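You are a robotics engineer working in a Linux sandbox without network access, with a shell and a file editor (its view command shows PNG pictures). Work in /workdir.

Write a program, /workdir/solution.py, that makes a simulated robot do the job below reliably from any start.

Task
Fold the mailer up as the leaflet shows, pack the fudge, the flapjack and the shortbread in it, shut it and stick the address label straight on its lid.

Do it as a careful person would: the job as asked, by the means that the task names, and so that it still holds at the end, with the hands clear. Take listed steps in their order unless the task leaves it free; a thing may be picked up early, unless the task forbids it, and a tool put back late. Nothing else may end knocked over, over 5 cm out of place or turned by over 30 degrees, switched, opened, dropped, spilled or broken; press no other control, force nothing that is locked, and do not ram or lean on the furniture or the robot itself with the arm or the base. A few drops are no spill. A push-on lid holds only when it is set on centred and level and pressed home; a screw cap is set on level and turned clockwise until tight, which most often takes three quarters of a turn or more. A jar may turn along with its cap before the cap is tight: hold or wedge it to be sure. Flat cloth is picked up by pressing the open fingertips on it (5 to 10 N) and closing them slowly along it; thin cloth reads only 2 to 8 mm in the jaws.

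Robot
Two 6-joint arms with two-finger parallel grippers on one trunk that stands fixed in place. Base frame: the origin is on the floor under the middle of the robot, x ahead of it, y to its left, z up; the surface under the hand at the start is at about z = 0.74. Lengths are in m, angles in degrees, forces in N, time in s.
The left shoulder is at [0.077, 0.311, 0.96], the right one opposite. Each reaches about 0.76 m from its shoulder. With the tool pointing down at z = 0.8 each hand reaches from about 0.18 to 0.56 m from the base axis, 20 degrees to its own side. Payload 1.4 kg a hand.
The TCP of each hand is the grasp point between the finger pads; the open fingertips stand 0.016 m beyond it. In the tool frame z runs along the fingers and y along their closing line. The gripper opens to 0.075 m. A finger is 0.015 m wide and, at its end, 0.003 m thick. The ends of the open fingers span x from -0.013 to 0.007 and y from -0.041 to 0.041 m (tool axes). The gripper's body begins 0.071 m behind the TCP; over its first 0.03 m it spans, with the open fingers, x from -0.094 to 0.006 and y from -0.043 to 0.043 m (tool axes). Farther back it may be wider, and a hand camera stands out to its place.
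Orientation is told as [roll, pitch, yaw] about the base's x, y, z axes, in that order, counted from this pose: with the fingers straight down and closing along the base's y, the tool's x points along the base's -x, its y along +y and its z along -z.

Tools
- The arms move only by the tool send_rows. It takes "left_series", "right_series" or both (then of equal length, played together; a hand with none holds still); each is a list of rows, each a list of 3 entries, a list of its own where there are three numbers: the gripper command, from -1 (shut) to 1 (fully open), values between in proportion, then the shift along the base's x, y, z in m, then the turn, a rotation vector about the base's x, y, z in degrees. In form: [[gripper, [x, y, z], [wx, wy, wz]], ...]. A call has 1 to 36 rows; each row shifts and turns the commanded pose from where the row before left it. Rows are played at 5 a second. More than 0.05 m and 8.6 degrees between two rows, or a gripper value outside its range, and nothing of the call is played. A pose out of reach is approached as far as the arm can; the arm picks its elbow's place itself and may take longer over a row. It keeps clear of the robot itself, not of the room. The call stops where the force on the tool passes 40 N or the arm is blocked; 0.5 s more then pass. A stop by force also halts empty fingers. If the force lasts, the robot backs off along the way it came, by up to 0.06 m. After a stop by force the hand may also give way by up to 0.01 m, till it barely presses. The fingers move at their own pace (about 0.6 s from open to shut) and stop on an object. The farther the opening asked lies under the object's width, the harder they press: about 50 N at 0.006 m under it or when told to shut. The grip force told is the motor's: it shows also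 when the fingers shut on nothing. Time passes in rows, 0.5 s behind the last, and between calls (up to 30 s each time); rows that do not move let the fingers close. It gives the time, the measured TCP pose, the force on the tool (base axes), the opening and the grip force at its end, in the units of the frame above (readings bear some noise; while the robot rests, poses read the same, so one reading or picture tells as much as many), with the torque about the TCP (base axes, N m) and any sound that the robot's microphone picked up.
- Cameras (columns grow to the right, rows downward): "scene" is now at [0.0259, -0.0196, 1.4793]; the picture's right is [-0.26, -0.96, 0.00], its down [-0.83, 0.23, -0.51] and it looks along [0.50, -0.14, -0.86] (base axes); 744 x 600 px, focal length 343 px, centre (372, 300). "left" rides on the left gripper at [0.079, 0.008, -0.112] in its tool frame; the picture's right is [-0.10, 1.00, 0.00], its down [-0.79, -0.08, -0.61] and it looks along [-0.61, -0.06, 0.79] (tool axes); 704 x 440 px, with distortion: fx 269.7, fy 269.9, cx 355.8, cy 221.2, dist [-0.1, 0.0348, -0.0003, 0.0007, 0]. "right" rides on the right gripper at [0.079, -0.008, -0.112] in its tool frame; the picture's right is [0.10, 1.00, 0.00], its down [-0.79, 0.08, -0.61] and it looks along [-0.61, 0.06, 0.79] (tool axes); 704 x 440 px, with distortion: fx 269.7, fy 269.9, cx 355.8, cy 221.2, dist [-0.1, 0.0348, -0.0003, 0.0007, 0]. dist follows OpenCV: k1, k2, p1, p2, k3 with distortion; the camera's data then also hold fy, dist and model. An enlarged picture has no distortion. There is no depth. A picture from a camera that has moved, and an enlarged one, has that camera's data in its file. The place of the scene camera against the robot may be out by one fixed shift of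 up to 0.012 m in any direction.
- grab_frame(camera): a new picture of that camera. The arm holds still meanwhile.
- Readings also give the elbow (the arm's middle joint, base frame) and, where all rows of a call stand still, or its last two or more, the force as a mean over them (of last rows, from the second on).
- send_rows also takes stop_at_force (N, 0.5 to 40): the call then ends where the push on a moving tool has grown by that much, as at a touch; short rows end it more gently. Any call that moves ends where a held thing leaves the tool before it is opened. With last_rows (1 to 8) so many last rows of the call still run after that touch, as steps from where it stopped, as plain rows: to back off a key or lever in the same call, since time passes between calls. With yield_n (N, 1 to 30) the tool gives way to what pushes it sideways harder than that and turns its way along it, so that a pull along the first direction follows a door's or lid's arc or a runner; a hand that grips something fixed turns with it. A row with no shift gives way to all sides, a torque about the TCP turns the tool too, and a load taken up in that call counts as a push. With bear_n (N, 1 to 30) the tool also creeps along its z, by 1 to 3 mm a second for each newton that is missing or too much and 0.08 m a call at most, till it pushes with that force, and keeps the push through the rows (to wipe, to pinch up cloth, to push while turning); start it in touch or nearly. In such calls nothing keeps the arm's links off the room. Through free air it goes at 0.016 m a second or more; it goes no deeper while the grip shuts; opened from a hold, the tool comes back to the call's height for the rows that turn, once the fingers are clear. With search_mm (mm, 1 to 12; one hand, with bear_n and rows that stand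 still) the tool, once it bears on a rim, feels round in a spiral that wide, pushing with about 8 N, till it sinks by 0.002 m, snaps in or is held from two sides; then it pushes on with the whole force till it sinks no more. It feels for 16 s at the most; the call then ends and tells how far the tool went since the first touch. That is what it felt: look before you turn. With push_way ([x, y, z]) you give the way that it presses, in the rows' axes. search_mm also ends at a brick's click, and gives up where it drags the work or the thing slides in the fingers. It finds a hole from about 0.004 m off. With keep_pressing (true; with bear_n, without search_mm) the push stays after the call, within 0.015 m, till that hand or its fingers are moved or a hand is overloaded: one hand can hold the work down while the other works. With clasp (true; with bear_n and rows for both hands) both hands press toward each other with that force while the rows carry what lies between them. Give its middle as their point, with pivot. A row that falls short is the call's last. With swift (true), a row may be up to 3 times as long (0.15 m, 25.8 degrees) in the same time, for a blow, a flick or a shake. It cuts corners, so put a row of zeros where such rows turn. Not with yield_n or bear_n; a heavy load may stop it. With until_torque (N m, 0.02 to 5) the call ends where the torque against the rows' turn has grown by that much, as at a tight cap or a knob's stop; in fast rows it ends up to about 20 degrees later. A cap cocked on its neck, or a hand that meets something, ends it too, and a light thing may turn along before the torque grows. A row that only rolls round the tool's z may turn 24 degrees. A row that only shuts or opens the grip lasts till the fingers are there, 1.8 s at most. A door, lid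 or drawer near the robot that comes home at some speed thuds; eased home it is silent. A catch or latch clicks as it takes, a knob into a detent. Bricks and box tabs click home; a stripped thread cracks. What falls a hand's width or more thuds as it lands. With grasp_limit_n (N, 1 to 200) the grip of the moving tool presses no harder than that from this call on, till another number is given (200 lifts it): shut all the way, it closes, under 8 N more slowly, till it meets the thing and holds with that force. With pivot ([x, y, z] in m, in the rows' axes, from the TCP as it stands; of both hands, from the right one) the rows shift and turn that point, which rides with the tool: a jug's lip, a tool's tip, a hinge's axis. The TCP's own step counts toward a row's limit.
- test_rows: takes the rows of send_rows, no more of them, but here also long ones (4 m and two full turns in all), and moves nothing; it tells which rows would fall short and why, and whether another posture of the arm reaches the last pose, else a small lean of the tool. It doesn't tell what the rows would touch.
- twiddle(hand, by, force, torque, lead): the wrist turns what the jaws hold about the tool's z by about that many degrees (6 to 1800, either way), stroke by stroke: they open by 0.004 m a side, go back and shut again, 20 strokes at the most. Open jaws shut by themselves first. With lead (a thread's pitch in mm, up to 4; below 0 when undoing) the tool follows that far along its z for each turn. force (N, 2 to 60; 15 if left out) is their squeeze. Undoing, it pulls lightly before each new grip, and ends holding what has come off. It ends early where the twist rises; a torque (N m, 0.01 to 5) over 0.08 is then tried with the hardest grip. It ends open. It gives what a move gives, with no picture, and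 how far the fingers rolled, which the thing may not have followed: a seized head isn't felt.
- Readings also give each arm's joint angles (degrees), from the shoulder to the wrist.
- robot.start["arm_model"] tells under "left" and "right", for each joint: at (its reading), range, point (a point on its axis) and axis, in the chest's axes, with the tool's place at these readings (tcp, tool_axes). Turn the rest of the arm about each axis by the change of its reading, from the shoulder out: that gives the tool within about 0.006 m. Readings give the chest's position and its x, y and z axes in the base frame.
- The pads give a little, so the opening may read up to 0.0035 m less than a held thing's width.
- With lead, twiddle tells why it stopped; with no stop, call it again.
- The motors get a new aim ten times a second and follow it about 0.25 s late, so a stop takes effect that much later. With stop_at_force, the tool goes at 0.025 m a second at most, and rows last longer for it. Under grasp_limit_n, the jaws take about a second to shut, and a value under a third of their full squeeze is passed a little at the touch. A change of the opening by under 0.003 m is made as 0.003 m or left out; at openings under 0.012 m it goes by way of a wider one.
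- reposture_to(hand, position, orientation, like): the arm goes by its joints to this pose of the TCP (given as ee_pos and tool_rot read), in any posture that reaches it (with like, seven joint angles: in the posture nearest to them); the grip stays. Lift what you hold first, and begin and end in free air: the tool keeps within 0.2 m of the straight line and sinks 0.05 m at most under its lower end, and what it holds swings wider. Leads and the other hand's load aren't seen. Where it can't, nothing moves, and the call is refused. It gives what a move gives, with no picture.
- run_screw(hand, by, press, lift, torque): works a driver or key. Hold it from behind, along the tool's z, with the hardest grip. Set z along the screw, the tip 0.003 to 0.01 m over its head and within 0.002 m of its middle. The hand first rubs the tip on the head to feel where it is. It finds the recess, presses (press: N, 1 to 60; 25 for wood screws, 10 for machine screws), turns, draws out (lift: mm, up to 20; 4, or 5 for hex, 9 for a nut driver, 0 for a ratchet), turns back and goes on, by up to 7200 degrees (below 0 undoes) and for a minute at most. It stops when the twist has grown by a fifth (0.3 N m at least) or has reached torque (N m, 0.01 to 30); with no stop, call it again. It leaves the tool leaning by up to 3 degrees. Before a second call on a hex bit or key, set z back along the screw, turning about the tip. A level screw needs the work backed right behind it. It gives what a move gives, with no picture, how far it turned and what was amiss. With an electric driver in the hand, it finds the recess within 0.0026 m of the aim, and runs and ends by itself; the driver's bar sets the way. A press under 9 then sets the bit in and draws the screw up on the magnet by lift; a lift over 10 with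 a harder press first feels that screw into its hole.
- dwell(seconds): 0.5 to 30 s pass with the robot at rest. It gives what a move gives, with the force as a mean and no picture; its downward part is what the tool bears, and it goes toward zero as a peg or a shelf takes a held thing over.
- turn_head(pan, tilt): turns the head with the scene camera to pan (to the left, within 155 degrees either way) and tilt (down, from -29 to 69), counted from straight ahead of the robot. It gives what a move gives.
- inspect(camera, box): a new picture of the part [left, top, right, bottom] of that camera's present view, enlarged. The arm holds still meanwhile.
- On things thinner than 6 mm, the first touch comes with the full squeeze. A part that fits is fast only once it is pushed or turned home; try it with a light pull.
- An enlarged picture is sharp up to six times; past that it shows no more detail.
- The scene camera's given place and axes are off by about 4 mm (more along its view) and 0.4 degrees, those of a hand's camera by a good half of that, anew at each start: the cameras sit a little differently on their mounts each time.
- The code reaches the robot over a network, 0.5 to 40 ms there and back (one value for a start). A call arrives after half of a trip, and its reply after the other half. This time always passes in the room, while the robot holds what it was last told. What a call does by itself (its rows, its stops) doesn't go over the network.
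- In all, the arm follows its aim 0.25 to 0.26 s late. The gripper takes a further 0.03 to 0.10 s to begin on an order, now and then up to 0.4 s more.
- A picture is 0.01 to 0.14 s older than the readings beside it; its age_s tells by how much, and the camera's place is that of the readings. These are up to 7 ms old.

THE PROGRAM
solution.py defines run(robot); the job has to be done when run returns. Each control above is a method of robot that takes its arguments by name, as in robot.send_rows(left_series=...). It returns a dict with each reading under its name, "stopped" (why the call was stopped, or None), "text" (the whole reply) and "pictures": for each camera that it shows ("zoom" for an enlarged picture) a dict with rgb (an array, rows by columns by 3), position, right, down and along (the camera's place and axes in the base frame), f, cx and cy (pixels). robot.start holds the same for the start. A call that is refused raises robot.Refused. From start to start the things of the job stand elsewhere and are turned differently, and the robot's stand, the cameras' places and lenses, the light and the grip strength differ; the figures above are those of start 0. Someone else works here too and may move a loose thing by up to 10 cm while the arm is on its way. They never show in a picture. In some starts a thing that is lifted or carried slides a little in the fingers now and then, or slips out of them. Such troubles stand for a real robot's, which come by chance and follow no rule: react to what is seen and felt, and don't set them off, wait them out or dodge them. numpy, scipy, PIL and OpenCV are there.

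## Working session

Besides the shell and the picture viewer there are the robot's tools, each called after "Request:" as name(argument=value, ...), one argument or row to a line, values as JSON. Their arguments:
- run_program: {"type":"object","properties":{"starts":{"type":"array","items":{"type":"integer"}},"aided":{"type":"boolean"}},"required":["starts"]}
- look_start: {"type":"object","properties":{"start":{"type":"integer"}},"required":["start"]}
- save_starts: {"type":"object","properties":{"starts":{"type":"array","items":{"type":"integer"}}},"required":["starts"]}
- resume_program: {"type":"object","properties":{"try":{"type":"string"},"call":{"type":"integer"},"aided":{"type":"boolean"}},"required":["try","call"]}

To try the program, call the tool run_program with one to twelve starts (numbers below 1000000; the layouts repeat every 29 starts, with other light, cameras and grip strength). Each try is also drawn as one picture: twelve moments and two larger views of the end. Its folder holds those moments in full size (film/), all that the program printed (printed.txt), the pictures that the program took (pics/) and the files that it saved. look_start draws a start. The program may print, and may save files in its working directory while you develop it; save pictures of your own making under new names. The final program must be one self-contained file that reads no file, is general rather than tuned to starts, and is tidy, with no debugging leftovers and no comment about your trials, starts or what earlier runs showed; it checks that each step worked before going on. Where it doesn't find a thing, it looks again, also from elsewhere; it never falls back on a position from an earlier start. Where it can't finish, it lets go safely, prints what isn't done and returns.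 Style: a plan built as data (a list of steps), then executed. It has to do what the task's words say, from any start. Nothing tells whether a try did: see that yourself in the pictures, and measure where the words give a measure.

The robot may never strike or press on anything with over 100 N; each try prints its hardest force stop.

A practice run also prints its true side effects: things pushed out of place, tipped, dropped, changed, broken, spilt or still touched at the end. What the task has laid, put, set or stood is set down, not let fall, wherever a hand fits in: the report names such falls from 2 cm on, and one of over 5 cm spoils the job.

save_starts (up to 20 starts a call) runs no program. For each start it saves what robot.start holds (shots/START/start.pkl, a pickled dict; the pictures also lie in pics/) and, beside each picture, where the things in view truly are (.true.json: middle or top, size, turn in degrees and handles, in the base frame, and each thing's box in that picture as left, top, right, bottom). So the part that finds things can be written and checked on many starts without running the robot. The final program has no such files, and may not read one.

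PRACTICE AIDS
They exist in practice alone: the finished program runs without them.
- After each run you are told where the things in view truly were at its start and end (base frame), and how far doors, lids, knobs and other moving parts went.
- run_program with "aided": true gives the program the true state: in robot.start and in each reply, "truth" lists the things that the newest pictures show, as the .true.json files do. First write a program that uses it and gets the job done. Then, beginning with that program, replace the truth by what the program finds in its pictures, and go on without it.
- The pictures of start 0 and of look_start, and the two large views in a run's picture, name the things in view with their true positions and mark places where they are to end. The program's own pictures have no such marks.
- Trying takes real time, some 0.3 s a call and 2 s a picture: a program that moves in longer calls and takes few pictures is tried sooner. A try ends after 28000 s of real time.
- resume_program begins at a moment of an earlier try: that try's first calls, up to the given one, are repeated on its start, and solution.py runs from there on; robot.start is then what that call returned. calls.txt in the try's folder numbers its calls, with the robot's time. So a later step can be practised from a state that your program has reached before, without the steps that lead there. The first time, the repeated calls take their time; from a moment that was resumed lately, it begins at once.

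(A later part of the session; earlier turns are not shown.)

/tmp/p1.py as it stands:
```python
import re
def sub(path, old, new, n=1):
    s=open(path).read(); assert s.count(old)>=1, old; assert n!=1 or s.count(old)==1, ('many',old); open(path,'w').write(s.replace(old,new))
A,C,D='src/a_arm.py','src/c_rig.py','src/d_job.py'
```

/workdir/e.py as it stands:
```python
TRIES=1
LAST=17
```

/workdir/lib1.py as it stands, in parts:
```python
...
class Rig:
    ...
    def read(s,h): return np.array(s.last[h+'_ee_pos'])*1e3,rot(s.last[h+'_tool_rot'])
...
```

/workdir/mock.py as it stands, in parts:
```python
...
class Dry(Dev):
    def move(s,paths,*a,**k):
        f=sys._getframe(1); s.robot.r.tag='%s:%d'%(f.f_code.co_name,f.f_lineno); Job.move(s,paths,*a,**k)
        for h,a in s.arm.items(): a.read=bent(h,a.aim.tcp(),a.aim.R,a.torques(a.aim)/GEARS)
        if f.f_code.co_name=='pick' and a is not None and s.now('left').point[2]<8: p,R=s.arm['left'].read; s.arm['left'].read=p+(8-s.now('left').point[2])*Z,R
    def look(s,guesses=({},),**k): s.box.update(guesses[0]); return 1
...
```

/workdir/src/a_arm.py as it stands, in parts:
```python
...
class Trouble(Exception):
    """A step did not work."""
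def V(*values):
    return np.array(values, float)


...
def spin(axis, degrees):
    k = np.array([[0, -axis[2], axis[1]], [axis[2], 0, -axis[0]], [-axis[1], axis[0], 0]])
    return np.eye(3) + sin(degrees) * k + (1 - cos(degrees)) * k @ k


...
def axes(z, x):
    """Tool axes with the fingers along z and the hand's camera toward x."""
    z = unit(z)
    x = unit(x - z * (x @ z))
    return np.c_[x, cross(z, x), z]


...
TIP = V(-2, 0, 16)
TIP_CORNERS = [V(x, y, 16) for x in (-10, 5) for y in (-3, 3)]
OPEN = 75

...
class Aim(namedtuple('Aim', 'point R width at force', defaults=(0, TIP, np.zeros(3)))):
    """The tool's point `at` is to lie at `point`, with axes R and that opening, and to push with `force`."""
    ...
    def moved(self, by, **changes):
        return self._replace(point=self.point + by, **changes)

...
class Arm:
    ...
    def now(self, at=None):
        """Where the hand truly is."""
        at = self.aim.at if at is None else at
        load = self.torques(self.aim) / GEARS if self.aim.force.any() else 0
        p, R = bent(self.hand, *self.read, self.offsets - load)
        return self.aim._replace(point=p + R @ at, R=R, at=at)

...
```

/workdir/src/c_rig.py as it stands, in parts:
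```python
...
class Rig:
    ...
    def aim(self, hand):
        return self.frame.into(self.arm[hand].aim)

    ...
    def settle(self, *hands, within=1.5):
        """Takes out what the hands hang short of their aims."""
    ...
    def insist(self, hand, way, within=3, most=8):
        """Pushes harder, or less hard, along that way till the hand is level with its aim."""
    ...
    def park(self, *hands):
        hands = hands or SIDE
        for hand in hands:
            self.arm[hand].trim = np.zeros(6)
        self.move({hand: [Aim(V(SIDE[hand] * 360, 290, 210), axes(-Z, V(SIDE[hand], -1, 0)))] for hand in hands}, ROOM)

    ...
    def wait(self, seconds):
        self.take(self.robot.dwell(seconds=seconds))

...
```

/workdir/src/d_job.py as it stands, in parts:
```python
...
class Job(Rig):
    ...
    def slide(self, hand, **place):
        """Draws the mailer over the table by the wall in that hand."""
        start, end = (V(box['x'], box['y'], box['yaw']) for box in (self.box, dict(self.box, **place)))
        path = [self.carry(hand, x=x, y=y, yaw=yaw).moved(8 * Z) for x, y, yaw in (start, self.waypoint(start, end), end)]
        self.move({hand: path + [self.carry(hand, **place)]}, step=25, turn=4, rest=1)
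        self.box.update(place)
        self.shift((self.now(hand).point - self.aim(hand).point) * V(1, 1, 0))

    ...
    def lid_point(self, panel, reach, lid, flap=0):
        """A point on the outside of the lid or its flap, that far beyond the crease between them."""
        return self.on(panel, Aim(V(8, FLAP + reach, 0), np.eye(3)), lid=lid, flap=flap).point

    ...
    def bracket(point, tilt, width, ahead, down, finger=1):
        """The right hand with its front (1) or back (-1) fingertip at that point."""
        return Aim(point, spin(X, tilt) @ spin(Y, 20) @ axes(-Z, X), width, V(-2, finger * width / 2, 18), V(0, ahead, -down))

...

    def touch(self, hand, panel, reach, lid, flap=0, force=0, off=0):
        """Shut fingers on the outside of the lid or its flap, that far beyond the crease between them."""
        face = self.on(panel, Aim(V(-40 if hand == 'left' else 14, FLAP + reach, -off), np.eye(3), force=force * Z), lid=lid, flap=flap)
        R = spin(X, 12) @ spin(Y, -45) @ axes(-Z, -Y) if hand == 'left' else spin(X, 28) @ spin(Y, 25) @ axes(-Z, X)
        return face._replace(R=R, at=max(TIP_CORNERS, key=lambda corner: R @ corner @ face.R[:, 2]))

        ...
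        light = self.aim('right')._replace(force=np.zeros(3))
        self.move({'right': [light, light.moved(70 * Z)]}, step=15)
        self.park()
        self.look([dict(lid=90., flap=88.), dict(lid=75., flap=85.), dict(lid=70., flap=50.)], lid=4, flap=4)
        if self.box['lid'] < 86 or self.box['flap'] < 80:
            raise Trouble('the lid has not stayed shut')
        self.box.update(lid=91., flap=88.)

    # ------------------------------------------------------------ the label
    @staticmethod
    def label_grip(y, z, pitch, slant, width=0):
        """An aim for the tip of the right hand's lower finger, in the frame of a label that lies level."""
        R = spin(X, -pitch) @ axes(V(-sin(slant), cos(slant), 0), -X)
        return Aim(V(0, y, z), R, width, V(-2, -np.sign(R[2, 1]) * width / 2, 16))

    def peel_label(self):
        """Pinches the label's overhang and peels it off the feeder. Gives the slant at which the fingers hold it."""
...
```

Request:
resume_program(
  try="067_start8",
  call=329,
  aided=true,
)

```text
start 8: the program ran to its end; ended at 627 s after 32 calls; force stops 0; side effects: none; picture: runs/070_start8/film.png
truly, at the start (base frame, m): mailer middle [0.342, -0.012, 0.741], turned -87.0 degrees; fudge middle [0.237, 0.314, 0.756], turned -86.0 degrees; mailer inside top [0.346, -0.012, 0.743], turned -87.0 degrees; flapjack middle [0.323, 0.325, 0.756], turned -83.0 degrees; shortbread middle [0.409, 0.336, 0.756], turned -80.0 degrees; address label middle [0.349, -0.407, 0.815], turned -64.0 degrees; mailer right outer wall middle [0.35, -0.145, 0.741], turned to 0.0 degrees (shut 90.0, open 0.0); mailer right front ear middle [0.255, -0.14, 0.741], turned to -0.0 degrees (shut 90.0, open 0.0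); mailer front wall middle [0.247, -0.018, 0.741], turned to 0.0 degrees (shut 90.0, open 0.0); mailer right wall top middle [0.353, -0.183, 0.741], turned to 0.0 degrees (shut 90.0, open 0.0); mailer left inner wall middle [0.33, 0.195, 0.741], turned to 0.0 degrees (shut 90.0, open 0.0); mailer left wall top middle [0.332, 0.158, 0.741], turned to 0.0 degrees (shut 90.0, open 0.0); mailer right back ear middle [0.444, -0.129, 0.741], turned to 0.0 degrees (shut 90.0, open 0.0); mailer left outer wall middle [0.335, 0.12, 0.741], turned to 0.0 degrees (shut 90.0, open 0.0); mailer right inner wall middle [0.355, -0.22, 0.741], turned to 0.0 degrees (shut 90.0, open 0.0); mailer back wall middle [0.438, -0.007, 0.741], turned to -0.0 degrees (shut 90.0, open 0.0)
truly, at the end (base frame, m): mailer middle [0.502, -0.008, 0.741], turned -81.0 degrees; fudge middle [0.508, -0.056, 0.751], turned 7.0 degrees; flapjack middle [0.491, 0.052, 0.751], turned 11.0 degrees; shortbread middle [0.499, -0.001, 0.751], turned 8.0 degrees; address label middle [0.349, -0.407, 0.815], turned -64.0 degrees; label feeder middle [0.383, -0.391, 0.777], turned -64.0 degrees; home bakes board middle [0.323, 0.325, 0.744], turned -83.0 degrees; orange t-shirt middle [0.32, 0.511, 0.751], its own corners (two of the hem, then the upper outer ends) [[0.44, 0.535, 0.753], [0.438, 0.47, 0.749], [0.352, 0.441, 0.749], [0.353, 0.584, 0.751]], the middle of its top edge [0.445, 0.514, 0.748], 27% lying open; mailer left wall top middle [0.488, 0.087, 0.811], turned to 88.7 degrees (shut 90.0, open 0.0); mailer left front ear middle [0.454, 0.081, 0.774], turned to 89.6 degrees (shut 90.0, open 0.0); mailer left lid wing middle [0.484, 0.078, 0.805], turned to 88.8 degrees (shut 90.0, open 0.0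); mailer left outer wall middle [0.487, 0.09, 0.776], turned to 89.6 degrees (shut 90.0, open 0.0); mailer right wall top middle [0.517, -0.102, 0.811], turned to 90.2 degrees (shut 90.0, open 0.0); mailer right lid wing middle [0.51, -0.095, 0.805], turned to 88.8 degrees (shut 90.0, open 0.0); mailer left inner wall middle [0.488, 0.083, 0.777], turned to 90.7 degrees (shut 90.0, open 0.0); mailer tuck flap middle [0.423, -0.02, 0.832], turned to 50.4 degrees (shut 90.0, open 0.0)
truly, parts that move: mailer right outer wall turns from 90 (shut) to 0 (open) degrees: 0 at the start, 0 to 89.6 on the way, 89.6 at the end; mailer right front ear turns from 90 (shut) to 0 (open) degrees: -0 at the start, -0 to -0 on the way, -0 at the end; mailer front wall turns from 90 (shut) to 0 (open) degrees: 0 at the start, 0 to 90.5 on the way, 90.4 at the end; mailer right wall top turns from 90 (shut) to 0 (open) degrees: 0 at the start, 0 to 90.3 on the way, 90.2 at the end; mailer left inner wall turns from 90 (shut) to 0 (open) degrees: 0 at the start, 0 to 90.7 on the way, 90.7 at the end; mailer left wall top turns from 90 (shut) to 0 (open) degrees: 0 at the start, 0 to 88.7 on the way, 88.7 at the end; mailer right back ear turns from 90 (shut) to 0 (open) degrees: 0 at the start, 0 to 0 on the way, 0 at the end; mailer left outer wall turns from 90 (shut) to 0 (open) degrees: 0 at the start, 0 to 89.6 on the way, 89.6 at the end
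```

```bash
cd /workdir && W=260 ./lq 070 | sed -E 's/(fud|fla|sho)\([^)]*\) ?//g; s/(wing[LR]|front|back)=(8[6-9]|9[0-2]) ?//g'
```

```text
/workdir/runs/070_start8
 fit (448.9 -19.1|-91.0) lid=36 flap=46 q0.75 
331 576s tuck_flap:1334 r [2.1 -2.3 4.4][0.9 0.3 -0.3] F[-2 2 2] w0.0/39 l [-1.6 -2.2 1.9][0.5 0 0.1] F[-2 -8 1] w0.0/39 M(449 -22 0|-92) flap=50 lid=33 
335 582s tuck_flap:1336 r [1.1 -2.5 -3.4][-1.1 -0.3 0.3] F[-1 2 4] w0.0/39 M(449 -22 0|-92) flap=61 lid=52 
336 583s tuck_flap:1337 l [-2.6 0.4 2.4][0.7 0 0.2] F[0 1 1] w0.0/39 M(449 -22 0|-92) flap=61 lid=52 
339 586s tuck_flap:1339 l [-0.6 1.5 -3.9][-0.3 0.3 0 ] F[0 3 4] w0.0/39 M(449 -22 0|-92) flap=60 lid=52 
340 588s tuck_flap:1340 r [-0.1 -0.7 -3.5][-0.6 0 0.2] F[-1 2 0] w0.0/39 M(449 -22 0|-92) flap=50 lid=52 
341 589s insist:663 l [-0.5 1.5 -3.9][-0.1 0.3 -0.1] F[0 3 2] w0.0/39 M(449 -22 0|-92) flap=50 lid=52 
342 590s insist:663 l [1.9 -0.4 -1.5][-0.6 -0.4 -0.1] F[-1 2 0] w0.0/40 M(449 -22 0|-92) flap=50 lid=51 
343 594s tuck_flap:1342 r [10.7 3.8 1 ][0.6 -1.5 -1.4] F[2 -5 1] w0.0/39 M(473 -21 0|-80) flap=78 lid=59 
344 595s insist:663 r [10.5 3.7 1.1][0.6 -1.5 -1.3] F[2 -3 1] w0.0/39 M(473 -21 0|-80) flap=78 lid=59 
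345 596s insist:663 r [9.3 3.2 1 ][0.3 -1.4 -1.1] F[1 -4 2] w0.0/39 M(473 -21 0|-80) flap=78 lid=59 
346 596s insist:663 r [8.7 2.6 1 ][0.3 -1.3 -1 ] F[3 -2 2] w0.0/39 M(473 -21 0|-80) flap=78 lid=59 
347 598s tuck_flap:1346 l [1.5 2.5 -2.5][0 0 -0.1] F[0 -1 2] w0.0/40 r [9 2.5 2.4][0 -1.3 -1.2] F[2 -1 2] w0.0/39 M(473 -21 0|-80) flap=77 lid=63 
348 600s tuck_flap:1346 l [1.6 3.1 -3.8][0.2 -0 0.2] F[0 2 3] w0.0/39 r [9.5 1 1.8][-0.3 -1.6 -0.9] F[2 -1 2] w0.0/39 M(473 -21 0|-80) flap=75 lid=68 
349 601s tuck_flap:1346 l [1.7 4.5 -3 ][0.4 0.1 0.1] F[0 2 4] w0.0/40 r [9.5 1 1.5][-0.5 -1.6 -0.8] F[1 -1 0] w0.0/39 M(474 -21 0|-80) flap=70 lid=72 
350 602s insist:663 l [1.3 4.7 -3.4][0.5 -0.2 0.2] F[1 6 3] w0.0/40 M(474 -21 0|-80) flap=68 lid=72 
351 603s insist:663 l [2.2 2.7 -2.3][0.2 -0.1 -0.2] F[0 2 0] w0.0/39 M(474 -21 0|-80) flap=68 lid=72 
352 604s insist:663 l [2.9 -1.5 -1.2][-0.9 -0.5 -0.4] F[1 2 1] w0.0/40 M(474 -21 0|-80) flap=68 lid=72 
353 606s tuck_flap:1348 r [2.2 1.4 -3.9][-0.3 -0.4 -0.1] F[-1 1 -4] w0.0/40 M(474 -20 0|-80) lid=72 flap=50 
354 606s tuck_flap:1349 r [1.6 0.5 -0.4][-0.2 -0.1 -0.3] F[4 -6 -1] w0.0/39 M(474 -20 0|-80) lid=72 flap=50 
355 608s tuck_flap:1350 r [6.8 -15.5 -15.2][-3.8 -1.2 0.3] F[1 -1 3] w0.0/39 M(474 -20 0|-80) flap=50 lid=75 
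356 610s tuck_flap:1351 l [1.9 -0.5 -9.6][-1.2 0.2 0.1] F[1 -5 -3] w0.0/39 M(474 -20 0|-80) flap=50 lid=75 
357 612s tuck_flap:1352 r [19.7 -30.4 -35.2][-7.5 -3.7 0 ] F[1 -2 3] w0.0/40 M(474 -20 0|-80) flap=60 lid=83 
358 wait 10 M(474 -20 0|-80) flap=60 lid=83 
359 624s tuck_flap:1355 r [0.4 -1.7 -5 ][-0.8 0 0.1] F[1 -1 -2] w0.0/40 M(502 -8 0|-81) flap=50 lid=71 
 fit (459.9 -10.9|-82.6) lid=96 flap=88 q0.47 flap~4.0
 fit (458.0 -10.9|-82.4) lid=93 flap=85 q0.46 flap~4.0
 fit (424.1 -12.8|-84.6) lid=71 flap=50 q0.37 flap~3.9
== saved 17 at call 361 627s M(502 -8 0|-81) flap=50
```

```bash
cd /workdir && cp src/d_job.py /tmp/d_job_B.py && cat > /tmp/e4.py <<'EOF'
exec(open('/tmp/p1.py').read())
s=open(D).read()
a=s.index("    def touch(self, hand, panel"); b=s.index("    # ------------------------------------------------------------ the label")
s=s[:a]+'''    def pin_mailer(self):
        """Bears on the left wall's ridge with the left hand, so that the mailer does not slide."""
        for x in (-93, -89, -98):
            ridge = Aim(V(x, -5, 72), spin(Y, -27) @ axes(-Z, -Y))
            self.move({'left': [ridge.moved(V(-50, 0, 60)), ridge.moved(V(-4, 0, 14))]})
            self.settle('left')
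            self.move({'left': [ridge._replace(force=-force * Z) for force in (0, 7, 14)]}, step=8, rest=1)
            if self.now('left').point[2] > 65:
                return
        raise Trouble('the fingers slip off the ridge')

    def tuck_flap(self):
        """Folds the flap with one fingertip, and with the other on the lid lowers the flap's edge behind the front wall."""
        hand = 'right'

        def fold(lid, flap, ahead=0, down=0, reach=42):
            return self.bracket(self.lid_point('flap', reach, lid, flap), max(lid - 46, -3), 60, ahead, down)

        def press(lid, tilt, width, down):
            return self.bracket(self.lid_point('lid', -58, lid), tilt, width, 0, down, -1)

        self.look(lid=6, flap=8)
        self.pin_mailer()
        lid, flap = self.box['lid'] - 2, self.box['flap'] + 3
        above = fold(lid, flap)
        self.move({hand: [above.moved(45 * Z), above.moved(14 * Z)]})
        self.settle(hand)
        self.move({hand: [above]}, step=6)
        for each in ((lid + 50) / 2, 68, 0, 2), (49, 82, 1.2, 2.5), (52, 96, 2.6, 2.8), (53, 106, 3.3, 2.8), (54, 113, 3.6, 2.8):
            self.move({hand: [fold(*each)]}, step=5, rest=1)
        self.insist(hand, Y, 3, 3)
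        ahead = self.aim(hand).force[1] - 1
        for each in (59, 113, ahead, 3.5), (64, 113, ahead - .5, 4), (67, 112, ahead - 1, 4):
            self.move({hand: [fold(*each)]}, step=5, rest=1)
        self.insist(hand, -Z, 3, 3)
        for each in (69, 16, 68, 4), (73, 9, 75, 5), (80, 3, 75, 7):
            self.move({hand: [press(*each)]}, step=5, turn=4, rest=1)
        off = self.aim('left')._replace(force=np.zeros(3))
        self.move({'left': [off, off.moved(V(-15, 0, 20)), off.moved(V(-90, 0, 70))]})
        self.move({hand: [press(92, 0, 75, 10)]}, step=5, turn=4, rest=1)
        self.wait(10)
        light = self.aim(hand)._replace(force=np.zeros(3))
        self.move({hand: [light, light.moved(70 * Z)]}, step=15)
        self.park()
        share = self.look([dict(lid=90., flap=88.), dict(lid=75., flap=85.), dict(lid=70., flap=50.)], lid=4, flap=4)
        if share < .6 or self.box['lid'] < 86 or self.box['flap'] < 80:
            raise Trouble('the lid has not stayed shut')
        self.box.update(lid=91., flap=88.)

'''+s[b:]
open(D,'w').write(s)
sub(A,"TIP_CORNERS = [V(x, y, 16) for x in (-10, 5) for y in (-3, 3)]\n","")
EOF
python3 /tmp/e4.py && ./mk && python3 mock.py 8 && ./mk 067_start8 16; cat > lf <<'EOF'
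#!/bin/bash
W=${W:-260} /workdir/lq $1 "$2" | sed -E 's/(fud|fla|sho)\([^)]*\) ?//g; s/(wing[LR]|front|back)[=~](8[6-9]|9[0-2]) ?//g; s/ w0.0\/(39|40)//g'
EOF
chmod +x lf
```

```text
8 423s ('left', -70, 15) -13; DRAG; ('right', 70, 15) 6; grip('right', 70, 10, 25); 02 y-48; 04 y-48; 05 y-48; 07 y32; 09 y32
resume 067_start8 329
```

Request:
resume_program(
  try="067_start8",
  call=329,
  aided=true,
)

```text
start 8: the program ran to its end; ended at 619 s after 27 calls; force stops 0; side effects: none; picture: runs/071_start8/film.png
truly, at the start (base frame, m): mailer middle [0.342, -0.012, 0.741], turned -87.0 degrees; fudge middle [0.237, 0.314, 0.756], turned -86.0 degrees; mailer inside top [0.346, -0.012, 0.743], turned -87.0 degrees; flapjack middle [0.323, 0.325, 0.756], turned -83.0 degrees; shortbread middle [0.409, 0.336, 0.756], turned -80.0 degrees; address label middle [0.349, -0.407, 0.815], turned -64.0 degrees; mailer right outer wall middle [0.35, -0.145, 0.741], turned to 0.0 degrees (shut 90.0, open 0.0); mailer right front ear middle [0.255, -0.14, 0.741], turned to -0.0 degrees (shut 90.0, open 0.0); mailer front wall middle [0.247, -0.018, 0.741], turned to 0.0 degrees (shut 90.0, open 0.0); mailer right wall top middle [0.353, -0.183, 0.741], turned to 0.0 degrees (shut 90.0, open 0.0); mailer left inner wall middle [0.33, 0.195, 0.741], turned to 0.0 degrees (shut 90.0, open 0.0); mailer left wall top middle [0.332, 0.158, 0.741], turned to 0.0 degrees (shut 90.0, open 0.0); mailer right back ear middle [0.444, -0.129, 0.741], turned to 0.0 degrees (shut 90.0, open 0.0); mailer left outer wall middle [0.335, 0.12, 0.741], turned to 0.0 degrees (shut 90.0, open 0.0); mailer right inner wall middle [0.355, -0.22, 0.741], turned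 to 0.0 degrees (shut 90.0, open 0.0); mailer back wall middle [0.438, -0.007, 0.741], turned to -0.0 degrees (shut 90.0, open 0.0)
truly, at the end (base frame, m): fudge middle [0.448, -0.071, 0.751], turned -3.0 degrees; shortbread middle [0.449, -0.017, 0.751], turned -2.0 degrees; address label middle [0.349, -0.407, 0.815], turned -64.0 degrees; label feeder middle [0.383, -0.391, 0.777], turned -64.0 degrees; home bakes board middle [0.323, 0.325, 0.744], turned -83.0 degrees; orange t-shirt middle [0.32, 0.511, 0.751], its own corners (two of the hem, then the upper outer ends) [[0.44, 0.535, 0.753], [0.438, 0.47, 0.749], [0.352, 0.441, 0.749], [0.353, 0.584, 0.751]], the middle of its top edge [0.445, 0.514, 0.748], 27% lying open; mailer right wall top middle [0.446, -0.117, 0.811], turned to 90.2 degrees (shut 90.0, open 0.0); mailer right outer wall middle [0.446, -0.121, 0.776], turned to 89.6 degrees (shut 90.0, open 0.0); mailer right inner wall middle [0.446, -0.114, 0.776], turned to 89.2 degrees (shut 90.0, open 0.0); mailer right lid wing middle [0.447, -0.11, 0.782], turned to 89.1 degrees (shut 90.0, open 0.0); mailer left wall top middle [0.452, 0.073, 0.811], turned to 88.7 degrees (shut 90.0, open 0.0); mailer left outer wall middle [0.452, 0.076, 0.776], turned to 89.6 degrees (shut 90.0, open 0.0); mailer left inner wall middle [0.452, 0.069, 0.777], turned to 90.7 degrees (shut 90.0, open 0.0); mailer left lid wing middle [0.453, 0.065, 0.782], turned to 89.1 degrees (shut 90.0, open 0.0); mailer front wall middle [0.387, -0.02, 0.776], turned to 89.3 degrees (shut 90.0, open 0.0); mailer tuck flap middle [0.39, -0.02, 0.775], turned to 88.4 degrees (shut 90.0, open 0.0)
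truly, parts that move: mailer right outer wall turns from 90 (shut) to 0 (open) degrees: 0 at the start, 0 to 89.6 on the way, 89.6 at the end; mailer right front ear turns from 90 (shut) to 0 (open) degrees: -0 at the start, -0 to -0 on the way, -0 at the end; mailer front wall turns from 90 (shut) to 0 (open) degrees: 0 at the start, 0 to 90.5 on the way, 89.3 at the end; mailer right wall top turns from 90 (shut) to 0 (open) degrees: 0 at the start, 0 to 90.3 on the way, 90.2 at the end; mailer left inner wall turns from 90 (shut) to 0 (open) degrees: 0 at the start, 0 to 90.7 on the way, 90.7 at the end; mailer left wall top turns from 90 (shut) to 0 (open) degrees: 0 at the start, 0 to 88.8 on the way, 88.7 at the end; mailer right back ear turns from 90 (shut) to 0 (open) degrees: 0 at the start, 0 to 0 on the way, 0 at the end; mailer left outer wall turns from 90 (shut) to 0 (open) degrees: 0 at the start, 0 to 89.6 on the way, 89.6 at the end
```

```bash
cd /workdir && ./lf 071
```

```text
/workdir/runs/071_start8
 fit (448.9 -19.1|-91.0) lid=36 flap=46 q0.75 
331 576s pin_mailer:1320 l [2.3 0.7 1.9][0.4 -0.1 -0.3] F[-1 0 2] M(449 -22 0|-92) lid=33 flap=50 
333 579s pin_mailer:1322 l [-4.5 1 -0.4][-0 0.5 0.2] F[1 2 14] M(449 -22 0|-92) lid=33 flap=50 
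334 580s tuck_flap:1341 r [-1.2 -1.1 0.1][0.5 -0.1 0.2] F[-7 14 4] w60.2/0 M(449 -22 0|-92) flap=50 lid=32 
337 584s tuck_flap:1343 r [1 0.2 -0.9][-0.1 -0.3 -0.3] F[1 0 0] w60.2/0 M(449 -22 0|-92) flap=51 lid=32 
338 586s tuck_flap:1345 r [1.2 0.1 -1.5][-0.4 0 -0.1] F[-2 2 3] w60.2/1 M(449 -22 0|-92) flap=71 lid=40 
339 587s tuck_flap:1345 r [1.5 -2.8 -0.6][-0.8 0.3 -0.3] F[-2 2 3] w60.2/1 M(449 -22 0|-92) flap=80 lid=49 
340 589s tuck_flap:1345 r [2.1 -2.6 1.9][-0.2 0.2 -0.5] F[-1 -2 4] w60.8/1 M(449 -22 0|-92) flap=92 lid=52 
341 590s tuck_flap:1345 r [2.1 -4.2 4.4][-0.5 -0 -0.5] F[-1 -3 4] w61.0/2 M(449 -22 0|-92) flap=99 lid=52 
342 592s tuck_flap:1345 r [2.3 -2.7 3.8][-0.2 0 -0.5] F[1 -7 2] w61.0/1 M(449 -22 0|-92) flap=109 lid=52 
343 593s tuck_flap:1349 r [3.4 -2.4 -1.7][-0.3 -0.1 -0.3] F[-1 -2 2] w58.0/2 M(449 -22 0|-92) flap=113 lid=59 
344 594s tuck_flap:1349 r [3.2 -0.7 -2.2][-0.2 -0.1 -0.3] F[-2 0 3] w58.5/2 M(449 -22 0|-92) flap=115 lid=63 
345 595s tuck_flap:1349 r [3.3 -0.2 -3.2][0.1 -0 -0.3] F[-3 2 3] w58.5/2 M(449 -22 0|-92) flap=115 lid=66 
346 596s insist:662 r [3.3 -0.3 -3.1][0.1 0.1 -0.4] F[-2 1 1] w58.8/2 M(449 -22 0|-92) flap=115 lid=66 
347 597s insist:662 r [3.3 -0.7 -1.3][0.1 0.1 -0.4] F[-1 0 0] w58.5/1 M(449 -22 0|-92) flap=114 lid=65 
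348 598s tuck_flap:1352 r [3.6 -0 1.8][0.9 0.2 -0.4] F[2 -3 4] w67.5/1 M(449 -22 0|-92) flap=105 lid=65 
349 600s tuck_flap:1352 r [2.7 2.7 3.4][1.1 -0.3 -0.5] F[2 -2 6] w74.8/0 M(449 -22 0|-92) flap=105 lid=66 
350 601s tuck_flap:1352 r [3.3 -0.3 -7.2][0.3 -0.2 -0.3] F[0 -1 4] w74.8/1 M(449 -22 0|-92) lid=84 flap=95 
351 602s tuck_flap:1354 l [-3.2 -6.7 -10.9][-1 0.6 0.6] F[2 8 -3] M(449 -22 0|-92) lid=84 flap=95 
352 604s tuck_flap:1355 r [3.7 1 -1.6][0.6 -0.3 -0.4] F[1 -3 9] w74.8/0 M(449 -22 0|-92) lid=91 flap=88 
353 wait 10 M(449 -22 0|-92) lid=91 flap=88 
354 616s tuck_flap:1358 r [4.1 0.5 -8.2][-0.2 -0.5 -0.1] F[1 -1 -2] w74.8/0 M(449 -22 0|-92) lid=91 flap=88 
 fit (448.4 -19.8|-91.3) lid=95 flap=88 q0.79 flap~4.0
 fit (448.1 -19.7|-91.3) lid=95 flap=85 q0.79 flap~4.0
 fit (447.6 -19.1|-91.1) lid=69 flap=50 q0.62 flap~3.8
== saved 17 at call 356 619s M(449 -22 0|-92) 
```

```bash
cd /workdir && echo "TRIES=2" > e.py && ./mk
```

```text
(no output)
```

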